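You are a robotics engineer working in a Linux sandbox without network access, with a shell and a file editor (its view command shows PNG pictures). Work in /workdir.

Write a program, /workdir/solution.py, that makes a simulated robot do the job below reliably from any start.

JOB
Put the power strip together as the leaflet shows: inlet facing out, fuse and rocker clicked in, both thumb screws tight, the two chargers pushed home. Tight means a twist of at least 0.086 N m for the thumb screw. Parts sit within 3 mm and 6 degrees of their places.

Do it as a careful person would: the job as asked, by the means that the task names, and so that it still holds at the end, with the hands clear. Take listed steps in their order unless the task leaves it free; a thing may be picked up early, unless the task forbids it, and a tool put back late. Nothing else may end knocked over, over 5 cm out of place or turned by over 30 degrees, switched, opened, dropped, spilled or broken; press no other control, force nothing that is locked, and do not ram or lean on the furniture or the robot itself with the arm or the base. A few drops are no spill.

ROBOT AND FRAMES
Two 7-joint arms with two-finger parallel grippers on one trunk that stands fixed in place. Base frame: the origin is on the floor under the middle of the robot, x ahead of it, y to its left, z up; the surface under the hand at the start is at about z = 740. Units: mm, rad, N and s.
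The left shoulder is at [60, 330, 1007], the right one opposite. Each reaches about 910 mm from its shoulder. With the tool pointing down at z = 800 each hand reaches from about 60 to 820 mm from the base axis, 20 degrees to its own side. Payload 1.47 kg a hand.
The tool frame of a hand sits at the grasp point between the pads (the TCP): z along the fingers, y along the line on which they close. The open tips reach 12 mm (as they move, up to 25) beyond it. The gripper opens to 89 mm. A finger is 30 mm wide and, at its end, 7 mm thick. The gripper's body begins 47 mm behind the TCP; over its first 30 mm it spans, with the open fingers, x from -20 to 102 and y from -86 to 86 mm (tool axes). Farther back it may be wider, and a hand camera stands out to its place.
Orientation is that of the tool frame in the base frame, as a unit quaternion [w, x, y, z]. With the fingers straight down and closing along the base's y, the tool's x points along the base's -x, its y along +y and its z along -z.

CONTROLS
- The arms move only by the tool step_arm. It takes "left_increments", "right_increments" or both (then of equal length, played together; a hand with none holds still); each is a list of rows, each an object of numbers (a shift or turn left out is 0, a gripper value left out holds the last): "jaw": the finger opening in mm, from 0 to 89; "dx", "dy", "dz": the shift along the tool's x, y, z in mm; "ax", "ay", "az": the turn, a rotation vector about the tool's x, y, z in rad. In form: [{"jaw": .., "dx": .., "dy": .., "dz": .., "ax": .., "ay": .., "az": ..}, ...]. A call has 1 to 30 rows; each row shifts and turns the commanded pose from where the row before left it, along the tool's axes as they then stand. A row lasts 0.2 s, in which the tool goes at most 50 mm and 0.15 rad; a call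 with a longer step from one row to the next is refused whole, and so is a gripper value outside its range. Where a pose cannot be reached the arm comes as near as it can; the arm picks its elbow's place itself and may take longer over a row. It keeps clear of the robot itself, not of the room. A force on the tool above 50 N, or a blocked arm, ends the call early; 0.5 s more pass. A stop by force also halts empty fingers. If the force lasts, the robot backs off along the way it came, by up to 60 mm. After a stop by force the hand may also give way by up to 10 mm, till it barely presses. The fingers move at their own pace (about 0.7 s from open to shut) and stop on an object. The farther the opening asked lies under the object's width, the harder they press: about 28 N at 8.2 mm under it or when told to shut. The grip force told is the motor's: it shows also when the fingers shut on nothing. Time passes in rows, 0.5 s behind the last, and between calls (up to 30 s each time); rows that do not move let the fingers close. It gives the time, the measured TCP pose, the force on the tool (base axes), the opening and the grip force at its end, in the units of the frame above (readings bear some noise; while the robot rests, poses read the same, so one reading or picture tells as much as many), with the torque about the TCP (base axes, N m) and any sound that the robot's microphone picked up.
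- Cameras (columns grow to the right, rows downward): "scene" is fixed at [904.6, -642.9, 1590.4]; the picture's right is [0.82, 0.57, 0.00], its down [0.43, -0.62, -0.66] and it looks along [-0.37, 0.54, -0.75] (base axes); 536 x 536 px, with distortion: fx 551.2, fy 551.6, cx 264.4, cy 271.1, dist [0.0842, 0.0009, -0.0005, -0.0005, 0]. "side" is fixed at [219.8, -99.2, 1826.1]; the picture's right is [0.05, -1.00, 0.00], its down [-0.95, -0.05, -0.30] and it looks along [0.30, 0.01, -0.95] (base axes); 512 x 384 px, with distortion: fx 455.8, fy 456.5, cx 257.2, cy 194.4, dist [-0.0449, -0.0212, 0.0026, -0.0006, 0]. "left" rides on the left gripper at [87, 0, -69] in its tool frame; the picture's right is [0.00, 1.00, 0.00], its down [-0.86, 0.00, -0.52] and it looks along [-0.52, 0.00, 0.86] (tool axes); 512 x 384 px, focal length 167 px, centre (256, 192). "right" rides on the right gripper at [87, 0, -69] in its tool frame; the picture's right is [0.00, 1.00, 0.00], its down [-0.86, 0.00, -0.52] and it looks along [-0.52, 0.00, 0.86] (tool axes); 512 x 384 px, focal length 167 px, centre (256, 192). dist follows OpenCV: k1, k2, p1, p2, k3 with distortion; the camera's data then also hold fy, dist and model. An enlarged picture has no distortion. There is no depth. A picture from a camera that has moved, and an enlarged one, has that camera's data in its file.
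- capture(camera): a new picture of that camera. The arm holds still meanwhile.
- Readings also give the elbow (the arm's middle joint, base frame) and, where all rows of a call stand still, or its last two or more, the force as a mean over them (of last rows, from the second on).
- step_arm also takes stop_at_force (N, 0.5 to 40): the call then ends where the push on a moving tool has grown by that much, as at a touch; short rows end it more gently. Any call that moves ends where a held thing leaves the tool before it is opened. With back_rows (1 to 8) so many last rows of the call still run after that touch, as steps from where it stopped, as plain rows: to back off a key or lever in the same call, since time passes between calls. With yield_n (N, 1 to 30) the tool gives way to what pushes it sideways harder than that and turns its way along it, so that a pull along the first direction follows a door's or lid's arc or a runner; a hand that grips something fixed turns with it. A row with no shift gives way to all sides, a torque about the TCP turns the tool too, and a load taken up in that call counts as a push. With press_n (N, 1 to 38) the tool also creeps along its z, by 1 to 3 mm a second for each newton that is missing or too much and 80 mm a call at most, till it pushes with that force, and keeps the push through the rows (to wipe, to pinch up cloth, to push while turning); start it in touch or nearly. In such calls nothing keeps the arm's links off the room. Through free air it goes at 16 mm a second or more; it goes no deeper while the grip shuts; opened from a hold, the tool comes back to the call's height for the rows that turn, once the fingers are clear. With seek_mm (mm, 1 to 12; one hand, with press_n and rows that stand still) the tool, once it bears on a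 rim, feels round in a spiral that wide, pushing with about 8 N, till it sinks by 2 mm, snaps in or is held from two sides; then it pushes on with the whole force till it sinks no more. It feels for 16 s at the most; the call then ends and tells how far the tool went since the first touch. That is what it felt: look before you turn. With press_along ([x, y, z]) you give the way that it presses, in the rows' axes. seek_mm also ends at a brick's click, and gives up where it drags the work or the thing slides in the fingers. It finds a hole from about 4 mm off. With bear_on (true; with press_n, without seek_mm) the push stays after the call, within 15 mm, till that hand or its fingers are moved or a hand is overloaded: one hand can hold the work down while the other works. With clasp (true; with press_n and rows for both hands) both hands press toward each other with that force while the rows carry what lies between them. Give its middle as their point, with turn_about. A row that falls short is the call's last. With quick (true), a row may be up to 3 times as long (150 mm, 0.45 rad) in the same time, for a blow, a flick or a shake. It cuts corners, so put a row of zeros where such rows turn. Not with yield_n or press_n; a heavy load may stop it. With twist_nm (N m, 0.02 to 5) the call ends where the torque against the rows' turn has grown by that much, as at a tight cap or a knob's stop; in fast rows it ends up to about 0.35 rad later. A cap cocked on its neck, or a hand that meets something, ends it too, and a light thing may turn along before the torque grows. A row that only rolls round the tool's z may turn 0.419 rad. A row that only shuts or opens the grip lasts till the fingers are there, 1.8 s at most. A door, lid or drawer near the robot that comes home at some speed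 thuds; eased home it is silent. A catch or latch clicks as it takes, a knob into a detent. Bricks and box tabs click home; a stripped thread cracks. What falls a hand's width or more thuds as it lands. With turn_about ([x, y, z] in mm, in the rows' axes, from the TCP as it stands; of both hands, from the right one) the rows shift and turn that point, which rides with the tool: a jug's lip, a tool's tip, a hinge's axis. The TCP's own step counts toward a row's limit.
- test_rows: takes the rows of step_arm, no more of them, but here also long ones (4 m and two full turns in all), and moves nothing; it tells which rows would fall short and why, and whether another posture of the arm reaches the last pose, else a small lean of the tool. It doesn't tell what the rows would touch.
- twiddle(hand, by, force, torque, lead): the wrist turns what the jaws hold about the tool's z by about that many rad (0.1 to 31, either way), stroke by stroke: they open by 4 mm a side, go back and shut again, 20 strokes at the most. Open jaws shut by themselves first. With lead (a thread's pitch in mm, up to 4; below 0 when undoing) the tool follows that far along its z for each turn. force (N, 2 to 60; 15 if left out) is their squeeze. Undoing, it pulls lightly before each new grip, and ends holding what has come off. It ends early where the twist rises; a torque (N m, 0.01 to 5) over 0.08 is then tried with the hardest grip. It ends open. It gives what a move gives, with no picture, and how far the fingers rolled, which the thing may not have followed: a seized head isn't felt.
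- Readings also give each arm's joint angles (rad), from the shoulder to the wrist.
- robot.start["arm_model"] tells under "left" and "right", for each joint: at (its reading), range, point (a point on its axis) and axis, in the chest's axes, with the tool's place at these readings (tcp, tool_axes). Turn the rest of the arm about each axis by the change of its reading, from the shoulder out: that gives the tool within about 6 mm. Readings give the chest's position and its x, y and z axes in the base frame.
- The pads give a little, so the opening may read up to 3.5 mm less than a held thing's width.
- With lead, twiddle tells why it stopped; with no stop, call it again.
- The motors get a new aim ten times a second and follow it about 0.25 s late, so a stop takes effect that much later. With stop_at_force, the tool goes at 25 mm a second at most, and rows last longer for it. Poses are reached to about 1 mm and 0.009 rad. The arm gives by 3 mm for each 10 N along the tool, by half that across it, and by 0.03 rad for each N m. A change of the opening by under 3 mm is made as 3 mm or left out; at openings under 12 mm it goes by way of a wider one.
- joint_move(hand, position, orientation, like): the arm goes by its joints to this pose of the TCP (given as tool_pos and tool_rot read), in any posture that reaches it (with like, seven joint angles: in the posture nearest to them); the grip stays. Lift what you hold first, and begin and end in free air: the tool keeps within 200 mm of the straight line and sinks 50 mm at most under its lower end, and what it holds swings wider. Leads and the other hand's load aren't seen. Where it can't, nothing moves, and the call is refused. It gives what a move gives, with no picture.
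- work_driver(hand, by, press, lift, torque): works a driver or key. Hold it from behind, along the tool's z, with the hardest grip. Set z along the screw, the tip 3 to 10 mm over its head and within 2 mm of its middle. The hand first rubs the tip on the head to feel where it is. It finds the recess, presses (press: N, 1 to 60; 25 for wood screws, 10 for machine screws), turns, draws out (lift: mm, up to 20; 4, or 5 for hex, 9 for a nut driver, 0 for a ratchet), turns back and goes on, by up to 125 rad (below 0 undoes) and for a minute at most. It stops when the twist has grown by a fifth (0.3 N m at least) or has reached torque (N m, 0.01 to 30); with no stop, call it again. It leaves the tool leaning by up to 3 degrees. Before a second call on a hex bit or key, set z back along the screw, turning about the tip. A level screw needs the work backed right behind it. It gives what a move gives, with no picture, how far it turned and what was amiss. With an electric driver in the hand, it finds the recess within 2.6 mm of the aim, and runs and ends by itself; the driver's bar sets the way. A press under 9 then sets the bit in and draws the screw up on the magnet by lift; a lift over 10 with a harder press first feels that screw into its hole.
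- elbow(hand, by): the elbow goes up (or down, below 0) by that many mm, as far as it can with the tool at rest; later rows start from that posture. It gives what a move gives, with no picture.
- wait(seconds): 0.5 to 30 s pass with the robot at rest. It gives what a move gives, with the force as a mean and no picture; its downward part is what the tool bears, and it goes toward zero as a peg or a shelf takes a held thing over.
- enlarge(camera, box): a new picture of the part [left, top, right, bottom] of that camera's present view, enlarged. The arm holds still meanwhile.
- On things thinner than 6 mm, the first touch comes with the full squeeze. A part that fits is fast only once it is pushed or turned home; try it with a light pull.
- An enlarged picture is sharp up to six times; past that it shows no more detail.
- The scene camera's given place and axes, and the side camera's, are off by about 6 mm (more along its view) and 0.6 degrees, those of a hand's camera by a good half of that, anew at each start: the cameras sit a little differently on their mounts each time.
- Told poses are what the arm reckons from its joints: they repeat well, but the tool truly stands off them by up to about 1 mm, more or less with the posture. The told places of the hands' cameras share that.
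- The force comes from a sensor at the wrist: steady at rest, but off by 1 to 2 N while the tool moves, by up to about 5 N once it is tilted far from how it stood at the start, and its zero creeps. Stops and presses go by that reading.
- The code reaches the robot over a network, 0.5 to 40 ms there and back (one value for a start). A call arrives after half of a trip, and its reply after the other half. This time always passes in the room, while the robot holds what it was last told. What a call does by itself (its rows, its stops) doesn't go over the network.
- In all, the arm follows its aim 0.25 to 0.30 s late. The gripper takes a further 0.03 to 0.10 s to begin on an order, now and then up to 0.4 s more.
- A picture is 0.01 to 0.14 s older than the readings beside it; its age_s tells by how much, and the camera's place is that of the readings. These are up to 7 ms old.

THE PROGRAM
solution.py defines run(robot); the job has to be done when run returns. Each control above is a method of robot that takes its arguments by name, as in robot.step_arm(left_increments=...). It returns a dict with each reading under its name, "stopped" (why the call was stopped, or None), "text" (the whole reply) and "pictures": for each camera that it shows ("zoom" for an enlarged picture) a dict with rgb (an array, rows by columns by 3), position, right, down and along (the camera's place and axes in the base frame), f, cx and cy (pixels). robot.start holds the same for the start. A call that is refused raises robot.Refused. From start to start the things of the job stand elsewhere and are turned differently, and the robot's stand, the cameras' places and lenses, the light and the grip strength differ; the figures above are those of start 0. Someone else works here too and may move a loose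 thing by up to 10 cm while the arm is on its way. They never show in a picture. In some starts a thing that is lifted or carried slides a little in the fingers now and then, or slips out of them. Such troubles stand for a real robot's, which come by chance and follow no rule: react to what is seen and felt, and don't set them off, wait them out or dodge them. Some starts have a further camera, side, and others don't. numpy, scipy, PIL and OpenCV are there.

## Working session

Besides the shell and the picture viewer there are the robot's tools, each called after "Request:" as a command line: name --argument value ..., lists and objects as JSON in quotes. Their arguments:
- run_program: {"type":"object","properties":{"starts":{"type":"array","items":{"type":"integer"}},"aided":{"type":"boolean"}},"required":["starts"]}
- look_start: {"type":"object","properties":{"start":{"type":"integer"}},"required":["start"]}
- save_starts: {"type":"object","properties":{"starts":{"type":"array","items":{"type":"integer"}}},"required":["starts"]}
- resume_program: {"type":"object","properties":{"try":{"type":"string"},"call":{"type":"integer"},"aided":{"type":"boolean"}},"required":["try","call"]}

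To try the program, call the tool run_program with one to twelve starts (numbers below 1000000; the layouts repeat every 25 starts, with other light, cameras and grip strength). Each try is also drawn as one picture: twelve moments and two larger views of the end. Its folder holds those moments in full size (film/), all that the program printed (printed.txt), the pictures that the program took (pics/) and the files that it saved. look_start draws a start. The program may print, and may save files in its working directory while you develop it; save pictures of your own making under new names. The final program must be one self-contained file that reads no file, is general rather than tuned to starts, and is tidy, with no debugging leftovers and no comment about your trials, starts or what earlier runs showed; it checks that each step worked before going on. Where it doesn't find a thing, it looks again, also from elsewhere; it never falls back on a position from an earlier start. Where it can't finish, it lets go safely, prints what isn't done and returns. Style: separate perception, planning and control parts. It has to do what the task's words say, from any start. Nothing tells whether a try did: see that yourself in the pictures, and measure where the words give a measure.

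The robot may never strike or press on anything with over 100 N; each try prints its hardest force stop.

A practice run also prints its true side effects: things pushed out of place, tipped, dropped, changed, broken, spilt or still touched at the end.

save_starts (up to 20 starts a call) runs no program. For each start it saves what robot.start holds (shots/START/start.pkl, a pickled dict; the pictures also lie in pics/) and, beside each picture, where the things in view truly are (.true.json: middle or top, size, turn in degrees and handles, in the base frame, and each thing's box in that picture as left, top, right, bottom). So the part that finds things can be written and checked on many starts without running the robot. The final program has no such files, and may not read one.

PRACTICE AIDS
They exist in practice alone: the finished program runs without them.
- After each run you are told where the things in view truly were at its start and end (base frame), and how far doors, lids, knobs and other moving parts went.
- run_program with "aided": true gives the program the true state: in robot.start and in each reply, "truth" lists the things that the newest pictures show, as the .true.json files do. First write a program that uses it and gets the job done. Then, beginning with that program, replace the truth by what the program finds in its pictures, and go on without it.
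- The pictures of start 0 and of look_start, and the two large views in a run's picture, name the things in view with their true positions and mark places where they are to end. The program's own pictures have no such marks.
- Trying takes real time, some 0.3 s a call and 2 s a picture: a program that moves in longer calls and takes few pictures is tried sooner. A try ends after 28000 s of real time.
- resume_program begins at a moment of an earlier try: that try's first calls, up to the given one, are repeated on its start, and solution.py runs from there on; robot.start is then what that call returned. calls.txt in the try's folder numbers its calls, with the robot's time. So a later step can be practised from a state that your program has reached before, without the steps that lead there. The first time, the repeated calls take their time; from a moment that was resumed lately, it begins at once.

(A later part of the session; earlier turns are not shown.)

```bash
cd /workdir; L=runs/012_start1017/log.txt; sed -n '/state 12 /,/state 13 /p' $L | grep -v -E '>>   off|locate' | cut -c1-330; sed -n '/state 13 /,/Trace/p' $L | grep -E 'plan|high|seek|twid|REF|state' | cut -c1-300
```

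```text
== state 12 call 415 cpu 62
STEP 12 thumb screw
 plan thumb screw [602.22 126.39 756.35] 2.3s ('left', 'w', 18.0, 'lean', 60, 30, 'cost', 4.6, True, array([-8.  ,  0.  , 27.55]))
 plan thumb screw [ 348.34 -195.8   749.43] 3.9s ('right', 'w', 18.0, 'lean', 64, 30, 'cost', 4.67, True, array([-8.  ,  0.  , 27.55]))
  #416 t554.4 join l n0 j  [ 533.9 -102.1  880.9] F [-0.3  0.5 -0.3] w 88.7 0.0 dq 0.02
  #417 t558.0 join l n0 j  [601.3 146.4 827.5] F [-1.6  1.3 -1. ] w 88.7 0.0 dq 0.03
  fit#418 follow thumb screw e0.74 c0.64 seen1.00 d [-1.46  0.83 -0.04] [-0.04 -0.   -0.64] at [600.75 127.23 756.31] 
  #419 t559.9 step l n3 j32.0  [601.3 146.3 827.3] F [-1.5  1.5 -1. ] w 32.0 0.2 
  #420 t560.6 step l n1 j  [600.2 147.2 827.4] F [-1.5  1.5 -0.9] w 32.0 0.1 
  #421 t563.4 step l n11 j {'stop_at_force': 5} [599.9 146.8 777.4] F [-1.4  1.6 -0.7] w 32.0 0.0 
  #422 t564.5 step l n2 j0.0  [600.  146.8 777.4] F [-1.4  1.6 -0.7] w 18.0 28.4 
  #423 t566.1 step l n5 j  [599.3 146.7 807. ] F [-1.4  1.7 -1.1] w 18.0 28.2 
  fit#424 held thumb screw e0.81 c0.64 seen0.83 d [ 0.05 -0.    0.12] [-0.08 -0.03  0.09] at [600.86 127.05 786.05] 0.81/0.81
  REFUSED joint_move it found no way there; nothing moved
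  #425 t568.0 step l n5 j  [599.4 146.7 846.5] F [-1.3  1.6 -1.2] w 18.0 27.9 
  #426 t572.8 join l n0 j  [549.1 -37.5 852.1] F [-0.7  0.8 -0.5] w 18.0 28.0 dq 0.00
  fit#427 held thumb screw e0.81 c0.89 seen0.83 d [-0.07  0.01  0.06] [-0.05 -0.1   0.06] at [534.17 -52.16 832.19] 0.81/0.82
  #429 t574.7 step l n5 j  [549.5 -41.4 827.8] F [-0.8  0.7 -0.3] w 18.0 27.9 
  #430 t577.3 step l n10 j {'stop_at_force': 3.5} [549.8 -40.8 821.1] F [-0.7  0.8  0. ] w 18.0 28.0  stopped in row 10 (left hand): force
>>   high 0.65
  #431 t578.3 step l n1 j23.0  [549.8 -40.8 821.1] F [-0.8  0.8 -0.1] w 22.8 0.1 
  #432 t580.1 step l n6 j  [549.5 -41.1 865.8] F [-0.9  0.8 -0.5] w 22.8 0.1 
  #433 t581.6 step l n3 j89.0  [549.6 -41.2 866. ] F [-0.9  0.7 -0.4] w 88.4 0.0 
  fit#435 inspect thumb screw e0.84 c1.00 seen0.89 d [-0.45 -0.39  4.14] [-0.19  0.24 -0.  ] at [534.83 -54.83 795.63] 0.21/0.84
  #437 t584.5 join l n0 j  [535.6 -53.4 872.6] F [ 0.2  0.6 -1. ] w 88.4 0.1 dq 0.03
  fit#439 inspect thumb screw e0.89 c0.71 seen1.00 d [ 0.19 -0.47  4.97] [ 0.41  0.16 -0.16] at [535.24 -53.75 796.01] 0.60/0.89
  #441 t586.8 step l n3 j34.0  [535.6 -54.  872.8] F [ 0.   0.2 -0.4] w 34.3 0.1 
  #442 t589.4 step l n10 j {'stop_at_force': 5} [534.8 -52.9 823.2] F [ 0.   0.1 -0.2] w 34.3 0.1 
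  #443 t608.5 twid l n0 j {'by': 6.3, 'force': 15, 'torque': 0.1, 'lead': 0.7} [534.8 -52.8 822.5] F [ 0.1  0.2 -0.4] w 26.5 0.1  fingers rolled: 6.301 strokes: 3
  fit#445 inspect thumb screw e0.85 c1.00 seen0.93 d [-0.56  0.34  4.13] [ 0.02 -0.05  0.02] at [535.62 -53.36 795.52] 0.30/0.85
  #446 t635.2 twid l n0 j {'by': 6.3, 'force': 15, 'torque': 0.1, 'lead': 0.7} [534.5 -52.6 822. ] F [ 0.2  0.4 -0.5] w 26.5 0.0  fingers rolled: 6.301 strokes: 3
  fit#448 inspect thumb screw e0.85 c1.00 seen0.93 d [-0.49  0.18  3.22] [-0.07 -0.08  0.  ] at [535.51 -53.19 794.71] 0.54/0.85
  #449 t662.6 twid l n0 j {'by': 6.3, 'force': 15, 'torque': 0.1, 'lead': 0.7} [535.3 -53.3 821. ] F [ 0.1  0.3 -0.3] w 26.5 0.1  fingers rolled: 6.301 strokes: 3
  fit#451 inspect thumb screw e0.86 c1.00 seen0.93 d [-0.69  0.16  2.59] [0.   0.04 0.02] at [535.16 -53.25 794.2 ] 0.75/0.86
  #452 t689.0 twid l n0 j {'by': 6.3, 'force': 15, 'torque': 0.1, 'lead': 0.7} [535.3 -53.2 820.6] F [ 0.   0.3 -0.3] w 26.5 0.1  fingers rolled: 6.301 strokes: 3
  fit#454 inspect thumb screw e0.80 c1.00 seen0.93 d [ 0.34 -0.39  0.66] [-0.04 -0.05  0.01] at [536.43 -53.88 792.25] 0.80/0.85
  #455 t691.4 step l n6 j  [536.1 -52.8 865.7] F [ 0.2  0.4 -0.2] w 26.5 0.1 
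  #456 t693.2 step l n3 j89.0  [535.6 -52.8 865.2] F [ 0.2  0.4 -0.4] w 88.7 0.0 
  fit#458 inspect thumb screw e0.73 c1.00 seen1.00 d [ 0.23 -0.7   0.34] [-0.   -0.01  0.01] at [536.44 -53.79 791.88] 0.73/0.76
== state 13 call 458 cpu 74
== state 13 call 458 cpu 74
 plan thumb screw [ 348.34 -195.8   749.43] 3.9s ('right', 'w', 18.0, 'lean', 64, 30, 'cost', 4.74, True, array([-8.  ,  0.  , 27.55]))
>>   high -2.59
  #487 t762.8 twid r n0 j {'by': 6.3, 'force': 15, 'torque': 0.1, 'lead': 0.7} [ 535.3 -324.4  823.1] F [-0.3 -0.4  0.1] w 27.5 0.1  fingers rolled: 6.301 strokes: 4
  #490 t790.4 twid r n0 j {'by': 6.3, 'force': 15, 'torque': 0.1, 'lead': 0.7} [ 535.8 -324.9  822.7] F [-0.1 -0.6  0.1] w 27.2 0.0  fingers rolled: 6.301 strokes: 4
  #493 t818.1 twid r n0 j {'by': 6.3, 'force': 15, 'torque': 0.1, 'lead': 0.7} [ 535.3 -324.3  821.6] F [-0.2 -0.4 -0.2] w 26.5 0.2  fingers rolled: 6.301 strokes: 4
  #496 t846.1 twid r n0 j {'by': 6.3, 'force': 15, 'torque': 0.1, 'lead': 0.7} [ 535.6 -325.   821. ] F [-0.3 -0.3 -0.2] w 26.5 0.0  fingers rolled: 6.301 strokes: 4
== state 14 call 502 cpu 84
```

```bash
cd /workdir && ls && wc -l src/* && cat src/00_head.py src/10_shape.py
```

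```text
d1
d2
dev
exp
mk.py
mont.py
old
pics
runs
shots
solution.py
src
start0
summ.py
summ.txt
v
  110 src/00_head.py
  147 src/10_shape.py
  139 src/20_parts.py
   22 src/25_seats.py
  313 src/30_vision.py
  234 src/40_scene.py
  131 src/50_reach.py
  168 src/60_plan.py
   94 src/70_arm.py
  282 src/80_work.py
 1640 total
"""Assembles the power strip in the order of its leaflet.

Models      the shapes of the parts, the fixtures and the hand, and where each part belongs
Perception  finds things by colour in the hand cameras' pictures and fits the models to their edges
Planning    chooses hand, grip and posture, with stops on the table where one grip won't do
Control     guarded moves, and picking, seating, pressing and screwing, each with its checks

Lengths are in mm and angles in rad. A pose is a 4 x 4 matrix, in the base frame unless told otherwise.
"""
import itertools
from contextlib import suppress
from dataclasses import dataclass, replace
from functools import cached_property, lru_cache

import cv2
import numpy as np
from scipy.spatial.transform import Rotation

HANDS = ("left", "right")
X, Y, Z = np.eye(3)
DEG = np.pi / 180


# ======================================================================================================================
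# Geometry
# ======================================================================================================================

def turn(vector):
    """The rotation matrix of a rotation vector."""
    return cv2.Rodrigues(np.asarray(vector, float))[0]


def turn_vector(matrix):
    return Rotation.from_matrix(matrix).as_rotvec()


def frame(rotation=None, origin=(0, 0, 0)):
    pose = np.eye(4)
    if rotation is not None:
        pose[:3, :3] = rotation
    pose[:3, 3] = origin
    return pose


def inverse(pose):
    return frame(pose[:3, :3].T, -pose[:3, :3].T @ pose[:3, 3])


def carry(pose, points):
    """Points given in a pose's own axes, as seen from outside."""
    return np.asarray(points) @ pose[:3, :3].T + pose[:3, 3]


def shifted(pose, by):
    return frame(pose[:3, :3], pose[:3, 3] + by)


def swung(pose, vector, pivot):
    """The pose turned by a rotation vector about a point."""
    rotation = turn(vector)
    return frame(rotation, pivot - rotation @ pivot) @ pose


def nudged(pose, step):
    """The pose shifted by step[:3] and turned about its origin by step[3:]."""
    return frame(turn(step[3:]) @ pose[:3, :3], pose[:3, 3] + step[:3])


def offset(pose, origin):
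    """The step that nudges origin into pose."""
    return np.r_[pose[:3, 3] - origin[:3, 3], turn_vector(pose[:3, :3] @ origin[:3, :3].T)]


def length(vectors):
    return np.linalg.norm(vectors, axis=-1)


def unit(vectors):
    return vectors / np.maximum(length(vectors), 1e-9)[..., None]


def dot(a, b):
    return (a * b).sum(-1)


def heading(vector):
    return np.arctan2(vector[1], vector[0])


def spread(low, high, spacing):
    """The middles of equal pieces, no longer than spacing, of a range."""
    count = max(1, int(np.ceil((high - low) / spacing)))
    return low + (np.arange(count) + 0.5) * (high - low) / count


def within(values, low, high):
    return (values > low) & (values < high)


def some_of(count, most):
    """Indices of a fair sample."""
    return np.random.default_rng(0).permutation(count)[:most]


def aligning(a, b):
    """The least rotation vector that takes the direction a to the direction b."""
    axis = np.cross(a, b)
    return unit(axis if length(axis) > 1e-9 else np.cross(a, X + 1e-6 * Y)) * np.arctan2(length(axis), dot(a, b))


# ======================================================================================================================
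# Models
# ======================================================================================================================

@dataclass
class Solid:
    """A box or an upright cylinder. A hollow one is cut out of the solid that it lies in."""
    low: np.ndarray
    high: np.ndarray
    colour: str
    round: bool = False
    hollow: bool = False
    bevel: float = 0.0


def box(x, y, z, colour, **more):
    """Each extent is a range, or a half size about zero."""
    ranges = np.array([sorted(e) if np.ndim(e) else (-e, e) for e in (x, y, z)], float)
    return Solid(ranges[:, 0], ranges[:, 1], colour, **more)


def rod(x, y, radius, z, colour, **more):
    return box(around(x, radius), around(y, radius), z, colour, round=True, **more)


def around(middle, half):
    return middle - half, middle + half


def mirrored(axis, *solids):
    """The solids and their mirror images along an axis."""
    return [*solids, *(replace(s, low=np.where(axis, -s.high, s.low), high=np.where(axis, -s.low, s.high))
                       for s in solids)]


def corners_of(extent):
    return np.array(list(itertools.product(*zip(extent.low, extent.high))))


class Shape:
    """A union of solids, with samples of its edges and of its faces."""

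    def __init__(self, solids, spacing=1.5, printed_outline=()):
        self.solids, self.spacing, self.printed_outline = solids, spacing, np.array(printed_outline)
        low = np.array([s.low + 0.45 * s.bevel for s in solids])
        high = np.array([s.high - 0.45 * s.bevel for s in solids])
        self.middles, self.halves = np.float32((low + high) / 2), np.float32((high - low) / 2)
        self.round = np.array([s.round for s in solids])
        self.signs = np.array([-1 if s.hollow else 1 for s in solids], np.float32)
        self.low, self.high = np.min([s.low for s in solids], 0), np.max([s.high for s in solids], 0)
        self.corners = corners_of(self)
        self.radius = length(self.corners).max()

    @cached_property
    def edges(self):
        """Rows of a point, a tangent, the normals of the two faces there and the radius that joins them."""
        rows = []
        for solid in self.solids:
            middle, half = (solid.low + solid.high) / 2, (solid.high - solid.low) / 2
            radius = half[0] if solid.round else solid.bevel
            for i, j, k in ((2, 0, 1),) if solid.round else ((0, 1, 2), (1, 2, 0), (2, 0, 1)):
                for a, b in itertools.product((1, -1), repeat=2) if not (solid.hollow and radius) else ():
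                    tangent, first, second = np.eye(3)[[i, j, k]] * [[1], [a], [b]]
                    corner = middle + first * (half[j] - radius) + second * (half[k] - radius)
                    rows += [np.r_[corner + s * tangent, tangent, first, second, radius, radius + solid.bevel]
                             for s in spread(solid.bevel - half[i], half[i] - solid.bevel, self.spacing)]
            for angle in spread(0, 2 * np.pi, min(self.spacing / half[0], 0.5)) if solid.round else ():
                out = np.array([np.cos(angle), np.sin(angle), 0])
                rows += [np.r_[middle + (half - 0.35 * solid.bevel) * (out + cap), np.cross(Z, out), out, cap, 0,
                               solid.bevel] for cap in (Z, -Z)]
        rows = np.array(rows)
        quarters = np.array([self.colour_at(rows[:, :3] + 0.07 * (a * rows[:, 6:9] + b * rows[:, 9:12]))
                             for a, b in itertools.product((1, -1), repeat=2)])
        filled = (quarters != "").sum(0)
        two_colours = np.array([len(set(colours) - {""}) > 1 for colours in quarters.T])
        rows = list(rows[(rows[:, 13] > 0) | (filled == 1) | (two_colours & (filled < 4)), :13])
        for start, end in zip(self.printed_outline, np.roll(self.printed_outline, -1, 0)):
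            rows += [np.r_[start + s * unit(end - start), unit(end - start), Z, Z, 0]
                     for s in spread(0, length(end - start), self.spacing)]
        return np.array(rows)

    @cached_property
    def faces(self):
        """Points of the surface, with their normals and colours."""
        rows, spacing = [], 2 * self.spacing
        for solid in self.solids:
            middle, half = (solid.low + solid.high) / 2, (solid.high - solid.low) / 2
            sign, inner = -1 if solid.hollow else 1, half - solid.bevel
            for i, side in itertools.product((2,) if solid.round else range(3), (1, -1)):
                steps = [[side * half[k]] if k == i else spread(-inner[k], inner[k], spacing) for k in range(3)]
                rows += [(*(middle + p), *(sign * side * np.eye(3)[i]), solid.bevel)
                         for p in itertools.product(*steps) if not solid.round or length(p[:2]) < 0.9 * half[0]]
            for angle in spread(0, 2 * np.pi, min(spacing / half[0], 0.8)) if solid.round else ():
                out = np.array([np.cos(angle), np.sin(angle), 0])
                rows += [(*(middle + half * out + z * Z), *(sign * out), solid.bevel)
                         for z in spread(-inner[2], inner[2], spacing)]
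        points, normals, bevel = np.split(np.array(rows), (3, 6), axis=1)
        colours = self.colour_at(points - (0.05 + 0.45 * bevel) * normals)
        bare = (colours != "") & (self.colour_at(points + 0.05 * normals) == "")
        return points[bare], normals[bare], colours[bare]

    @cached_property
    def points(self):
        edges = self.edges[:, :3] + self.edges[:, 12:] * unit(self.edges[:, 6:9] + self.edges[:, 9:12])
        return np.vstack([edges, self.faces[0]])

    def colour_at(self, points):
        """The colour of the material at each point, "" in the air."""
        scaled = np.abs(points[:, None] - self.middles) / self.halves
        inside = (scaled.max(2) < 1) & (~self.round | (length(scaled[..., :2]) < 1))
        names = np.array([s.colour for s in self.solids])
        return np.where(inside @ self.signs > 0, names[(inside & (self.signs > 0)).argmax(1)], "")

    def gap_to(self, points, most):
        """The least distance, if under most, from the points to the shape with its hollows filled."""
        points = np.float32(points[((points > self.low - most) & (points < self.high + most)).all(1)])
        x, y, z = (np.abs(points[:, i] - self.middles[:, i, None]) for i in range(3))
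        x[self.round], y[self.round] = np.hypot(x[self.round], y[self.round]), 0
        squares = sum(np.maximum(away - self.halves[:, i, None], 0) ** 2 for i, away in enumerate((x, y, z)))
        return float(np.sqrt(squares.min(initial=most ** 2)))

    def hides(self, points, eye, grown):
        """Whether material, grown by so much, lies between each point and the eye."""
        halves = np.maximum(self.halves + np.minimum(grown * self.signs, grown)[:, None], 0.01).T[..., None]
        start = np.float32(eye - self.middles).T[..., None] / halves
        way = np.float32(points - eye).T[:, None] / halves + 1e-9
        enter, leave = (-np.sign(way) - start) / way, (np.sign(way) - start) / way
        enter, leave = np.maximum(enter.max(0), 0), np.minimum(leave.min(0), 1)
        start, way = start[:2, self.round], way[:2, self.round]
        nearest = -(start * way).sum(0) / (way ** 2).sum(0)
        half_chord = np.sqrt(np.maximum(1 - ((start + nearest * way) ** 2).sum(0), 0) / (way ** 2).sum(0))
        enter[self.round] = np.maximum(enter[self.round], nearest - half_chord)
        leave[self.round] = np.minimum(leave[self.round], nearest + half_chord)
        return self.signs @ np.maximum(leave - enter, 0) * length(points - eye) > 0.1

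    def edges_facing(self, eye):
        """Points and tangents of the sharp edges, and of the outlines of the rounded ones."""
        points, tangents, first, second, radius = np.split(self.edges, (3, 6, 9, 12), axis=1)
        sight = eye - points - dot(eye - points, tangents)[:, None] * tangents
        sine = np.minimum(radius / length(sight)[:, None], 1)
        rows = [np.hstack([points, tangents])[radius[:, 0] == 0]]
        for side in (1, -1):
            out = radius * (side * np.sqrt(1 - sine ** 2) * unit(np.cross(tangents, sight)) + sine * unit(sight))
            rows.append(np.hstack([points + out, tangents])[(dot(out, first) > 0) & (dot(out, second) > 0)])
        return np.split(np.vstack(rows), 2, axis=1)
```

```bash
cd /workdir && cat src/20_parts.py src/25_seats.py
```

```text
@dataclass(eq=False)
class Kind:
    """A kind of thing. A part's z points up as it is fitted, and its x runs along the strip, away from the inlet."""
    name: str
    shape: Shape
    colour: str                 # the one it is spotted by
    rests: tuple = (Z,)         # which of its directions may point up when it lies free, the likeliest first
    symmetry: int = 1           # how many turns about its z leave it as it was
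    pinches: tuple = ()
    reversible: bool = False    # whether it is the same upside down

    @cached_property
    def twins(self):
        turns = [turn(Z * 2 * np.pi * k / self.symmetry) for k in range(self.symmetry)]
        return np.array([frame(t) for t in turns + [t @ turn(np.pi * X) for t in turns if self.reversible]])


def pinches(x, y, z, axes, drawback=0.1):
    """Boxes whose opposite faces the pads may take, each with the axis across them and a cost; the last axis is worst."""
    return tuple((box(x, y, z, ""), "xyz".index(axis), drawback * (axis == axes[-1])) for axis in axes)


def charger(colour):
    solids = [box(12.8, 18, (2, 32), colour, bevel=3.8), rod(0, 0, 17.9, (-15.2, 2), colour, bevel=1.0),
              *mirrored(Y, rod(0, 9.5, 2, (-32, -15.2), "steel", bevel=0.8))]
    return Kind(colour + " charger", Shape(solids), colour, (unit(X - 0.176 * Z), Y, -Z), 2,
                pinches(9, 18, (5, 29), "y") + pinches(12.8, 14, (5, 29), "x"))


TABLE = 740
FLOOR = 6
SOCKETS = (-30, 16, 62, 108)
POSTS = (-126, 145)
ROUND = 24

BASE = Kind("base", Shape([
    box(178, 47, (-7, 0), "wood"), *mirrored(X, box((160, 172), 20, (0, 8), "wood")),
    *mirrored(X, *mirrored(Y, box((100, 150), (29.2, 41), (0, 8), "wood"))),
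    box(160, 29, (0, FLOOR), "white"), box((-160, -157), 22.55, (FLOOR, 12), "white"),
    box((153.7, 160), 22.55, (FLOOR, 12), "white"), box((153.7, 156.3), 22.55, (12, 16.2), "white"),
    box((-132.05, -130.5), 15.7, (FLOOR, 12.4), "white"),
    box(around(-76, 13.7), 17.7, (FLOOR, 13.1), "white"), box(around(-76, 11.5), 15.5, (FLOOR, 13.1), "", hollow=True),
    box((-56.65, -54.45), 15.3, (FLOOR, 11.2), "white"), box((132.45, 134.65), 15.3, (FLOOR, 11.2), "white"),
    *(solid for x in POSTS for solid in (rod(x, 0, 4.2, (FLOOR, 30.3), "white"), rod(x, 0, 4.2, (30.3, 42), "yellow"),
                                         rod(x, 0, 2.2, (31, 42), "", hollow=True))),
    *mirrored(Y, box(160, (22.55, 29), (FLOOR, 12), "white"), box(156.3, (22.55, 25.4), (12, 16.2), "white"),
              box((-156.3, -153.7), (16.2, 22.55), (12, 16.2), "white"),
              box((-157, -132.05), (13.5, 15.7), (FLOOR, 12.4), "white"),
              box((-54.45, 132.45), (3.6, 5.5), (FLOOR, 11.2), "white"),
              box((-54.45, 132.45), (13.45, 15.3), (FLOOR, 11.2), "white"),
              *(box(around(x, 1.5), (15.3, 22.55), (FLOOR, 13.1), "white") for x in range(-53, 132, 46)),
              box(around(-104, 5.9), around(12, 2.85), (FLOOR, 21.4), "yellow"),
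              box(around(-104, 3.9), around(12, 2.85), (16.8, 21.4), "", hollow=True),
              box(around(-104, 4), (16.6, 18.5), (FLOOR, 20.1), "white"))], 2.5), "white")
RACK = Kind("rack", Shape([
    box(100, 104, (0, 8), "wood"), box((-100, -44), 104, (8, 22.5), "wood"),
    *mirrored(Y, *(box(around(x + side, 2.25), around(76, 7.9), (8, 12.2), "wood")
                   for x in (-10, 34, 80) for side in (-6.65, 6.65)))], 2.5), "wood")
CRADLE = Kind("cradle", Shape([box(14, 11, (0, 9.7), "wood"), *mirrored(X, box((3.9, 14), 11, (9.7, 12), "wood"))]),
              "wood", symmetry=2)
LEAFLET = Kind("leaflet", Shape([box((0, 20), 220, (0, 330), "white")], 7), "white")
LEAFLET_LEAN = 20 * DEG

BAR = Kind("earth bar", Shape([box(93, 3, (-9.5, -6.5), "copper"), box(6.75, 1.3, (-6.5, 9.5), "copper")]), "copper",
           (Z, unit(Y - 0.105 * Z)), 2, pinches(6.75, 1.3, (-6.5, 9.5), "xy", 1.5))
RAIL = Kind("rail", Shape([box(93, 3.45, (-10, -7), "yellow"),
                           *mirrored(X, *(box((x + 2.7 * side, x + 4.25 * side), 3.45, (-7, 10), "yellow")
                                          for x in (23, 69) for side in (1, -1)))]), "yellow",
            (Z, Y), 2, pinches(around(23, 4.25), 3.45, (-7, 10), "xy", 1.5))
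FUSE = Kind("fuse", Shape([rod(0, 0, 2.85, 10, "white"), *mirrored(Z, rod(0, 0, 3.15, (10, 16), "steel"))], 1), "white",
            (X,), ROUND, pinches(0.5, 3.15, 16, "y") + pinches(2.5, 2.5, 16, "z"), reversible=True)
SWITCH = Kind("switch block", Shape([box(10.85, 14.85, (-19, 13.2), "blue"), box(2.93, 4.9, (13.2, 19), "white")]), "blue",
              (Z, X, Y), 2, pinches(11, 15, (-19, 13.2), "xy"))
INLET = Kind("inlet", Shape([box(11.86, 12.87, 12.5, "black")],
                            printed_outline=[(x, y, 12.52) for x, y in (
                                (-8.3, 0), (1, 7.6), (1, 2.85), (8.3, 2.85), (8.3, -2.85), (1, -2.85), (1, -7.6))]),
             "black", (Z,), 1, pinches(12, 13, 12.5, "xy"))
CUP = Kind("socket cup", Shape([box(20.82, 21.82, (2, 18), "grey"), rod(0, 0, 19, (5.8, 18), "", hollow=True),
                                *mirrored(Y, rod(0, 9.5, 2.83, (2, 5.8), "", hollow=True),
                                          box(20.82, (19, 21.82), (-18, 2), "grey"))]), "grey",
           (Z, X, Y, -Z), 2, pinches(21, 22, 18, "y") + pinches(21, 22, (2, 18), "x"))
COVER = Kind("cover", Shape([box(160, 29, 16.5, "white"), box(157, 26, (-16.5, 14), "", hollow=True),
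                             box(around(-76, 9.6), 13.8, (14, 16.5), "", hollow=True),
                             *(rod(x, 0, 2.5, (14, 16.5), "", hollow=True) for x in POSTS),
                             *(rod(x, 0, 19.2, (14, 16.5), "", hollow=True) for x in SOCKETS)], 2.5), "white",
             pinches=pinches(16, 29, 16.5, "y"))
ROCKER = Kind("rocker", Shape([box(8.84, 12.84, (-8, -1.7), "red"), box(8.62, 12.62, (-1.7, 7.65), "red")]), "red",
              (Z,), 2, pinches(9, 13, 8, "xy"))
SCREW = Kind("thumb screw", Shape([rod(0, 0, 8.89, (0.96, 11.04), "black"), rod(0, 0, 7.92, (0, 12), "black"),
                                   rod(0, 0, 1.9, (-12.2, 0), "steel", bevel=0.9)], 1), "black",
             (X, -Z), ROUND, pinches(1.5, 9, (1, 11), "y"))
GREEN_CHARGER, YELLOW_CHARGER = charger("green"), charger("yellow")

WIDEST = 89
FINGER_AXES = frame(np.array([X, Z, -Y]).T)
CAMERA_IN_TOOL = frame(turn(-31.13 * DEG * Y) @ turn(90 * DEG * Z), (87, 0, -69))


def fingertip(opening):
    """How far the tips reach past the TCP: the fingers swing on links."""
    return np.sqrt(55 ** 2 - (opening / 2 - 9.035) ** 2) - 30.04


def plate(half, end, radius, z):
    """A layer of a finger, with its two rounded corners."""
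    return [box(half, (end - 39, end - radius), z, "black"), box(half - radius, (end - radius, end), z, "black"),
            *mirrored(X, rod(half - radius, end - radius, radius, z, "black"))]


def finger_shape(opening):
    """Both fingers as the camera sees them, in FINGER_AXES."""
    tip, face = fingertip(opening), opening / 2
    return Shape(mirrored(Z, *plate(14.62, tip - 1.49, 2.8, (face, face + 2)),
                          *plate(15.86, tip, 4.16, (face + 2, face + 6.93)),
                          *plate(7.8, tip - 8.35, 5.6, (face + 6.93, face + 13.9))))


@lru_cache(maxsize=None)
def hand_shape(shut, opened, with_camera=True):
    """The room that a hand takes while it goes between two openings, in FINGER_AXES."""
    tip, back, inner, outer = fingertip(shut), fingertip(opened), shut / 2, opened / 2
    camera = [box((70, 103), (-102, -60), 17, "black"), box((38, 70), (-128, -90), 8, "black")] if with_camera else []
    return Shape([*mirrored(Z, *plate(15.9, tip, 4.2, (inner, outer + 7)),
                            box(8, (back - 40, tip - 8), (inner, outer + 14), "black"),
                            box(14, (back - 53, tip - 38), (inner, outer + 24), "black"),
                            box(14, (back - 95, tip - 53), (6, outer + 42), "black")),
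                  box(24, (-80, -46), 54, "white"), box(38, (-200, -80), 54, "white"),
                  box((-57, -30), (-122, -79), 17, "black"), *camera])


def hand_outline(shut, opened):
    """The points of a hand that stand out, in the tool's axes."""
    tip, back, side = fingertip(shut), fingertip(opened), opened / 2
    return np.vstack([list(itertools.product(xs, (y, -y), (z,))) for xs, y, z in (
        ((-12.5, 12.5), side + 7, tip), ((-15.9, 15.9), side + 7, tip - 2.3), ((-14, 14), side + 24, tip - 38),
        ((-14, 14), side + 42, back - 53), ((-24, 24), 54, -46), ((-38, 38), 54, -80), ((-38, 38), 54, -200),
        ((-57,), 17, -79), ((-57,), 17, -122), ((70, 103), 17, -60), ((103,), 17, -102))])


@dataclass
class Seat:
    """Where a part belongs on the base, how far over that it is let go, and what then brings it home."""
    kind: Kind
    pose: np.ndarray
    standoff: float = 0.0
    finish: str = ""


SEATS = (Seat(BAR, frame(None, (39, 0, FLOOR + 9.5))),
         *(Seat(RAIL, frame(None, (39, y, FLOOR + 10))) for y in (9.5, -9.5)),
         Seat(FUSE, frame(turn(90 * DEG * X) @ turn(90 * DEG * Z), (-104, 0, 18.5)), 5, "press"),
         Seat(SWITCH, frame(None, (-76, 0, FLOOR + 19))),
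         Seat(INLET, frame(None, (-144.5, 0, FLOOR + 12.5))),
         *(Seat(CUP, frame(None, (x, 0, FLOOR + 18))) for x in SOCKETS),
         Seat(COVER, frame(None, (0, 0, 28.5))),
         Seat(ROCKER, frame(None, (-76, 0, 46)), 2, "press"),
         *(Seat(SCREW, frame(None, (x, 0, 45)), 9, "screw") for x in POSTS),
         Seat(GREEN_CHARGER, frame(None, (SOCKETS[0], 0, 45)), 10, "press"),
         Seat(YELLOW_CHARGER, frame(None, (SOCKETS[2], 0, 45)), 10, "press"))
```

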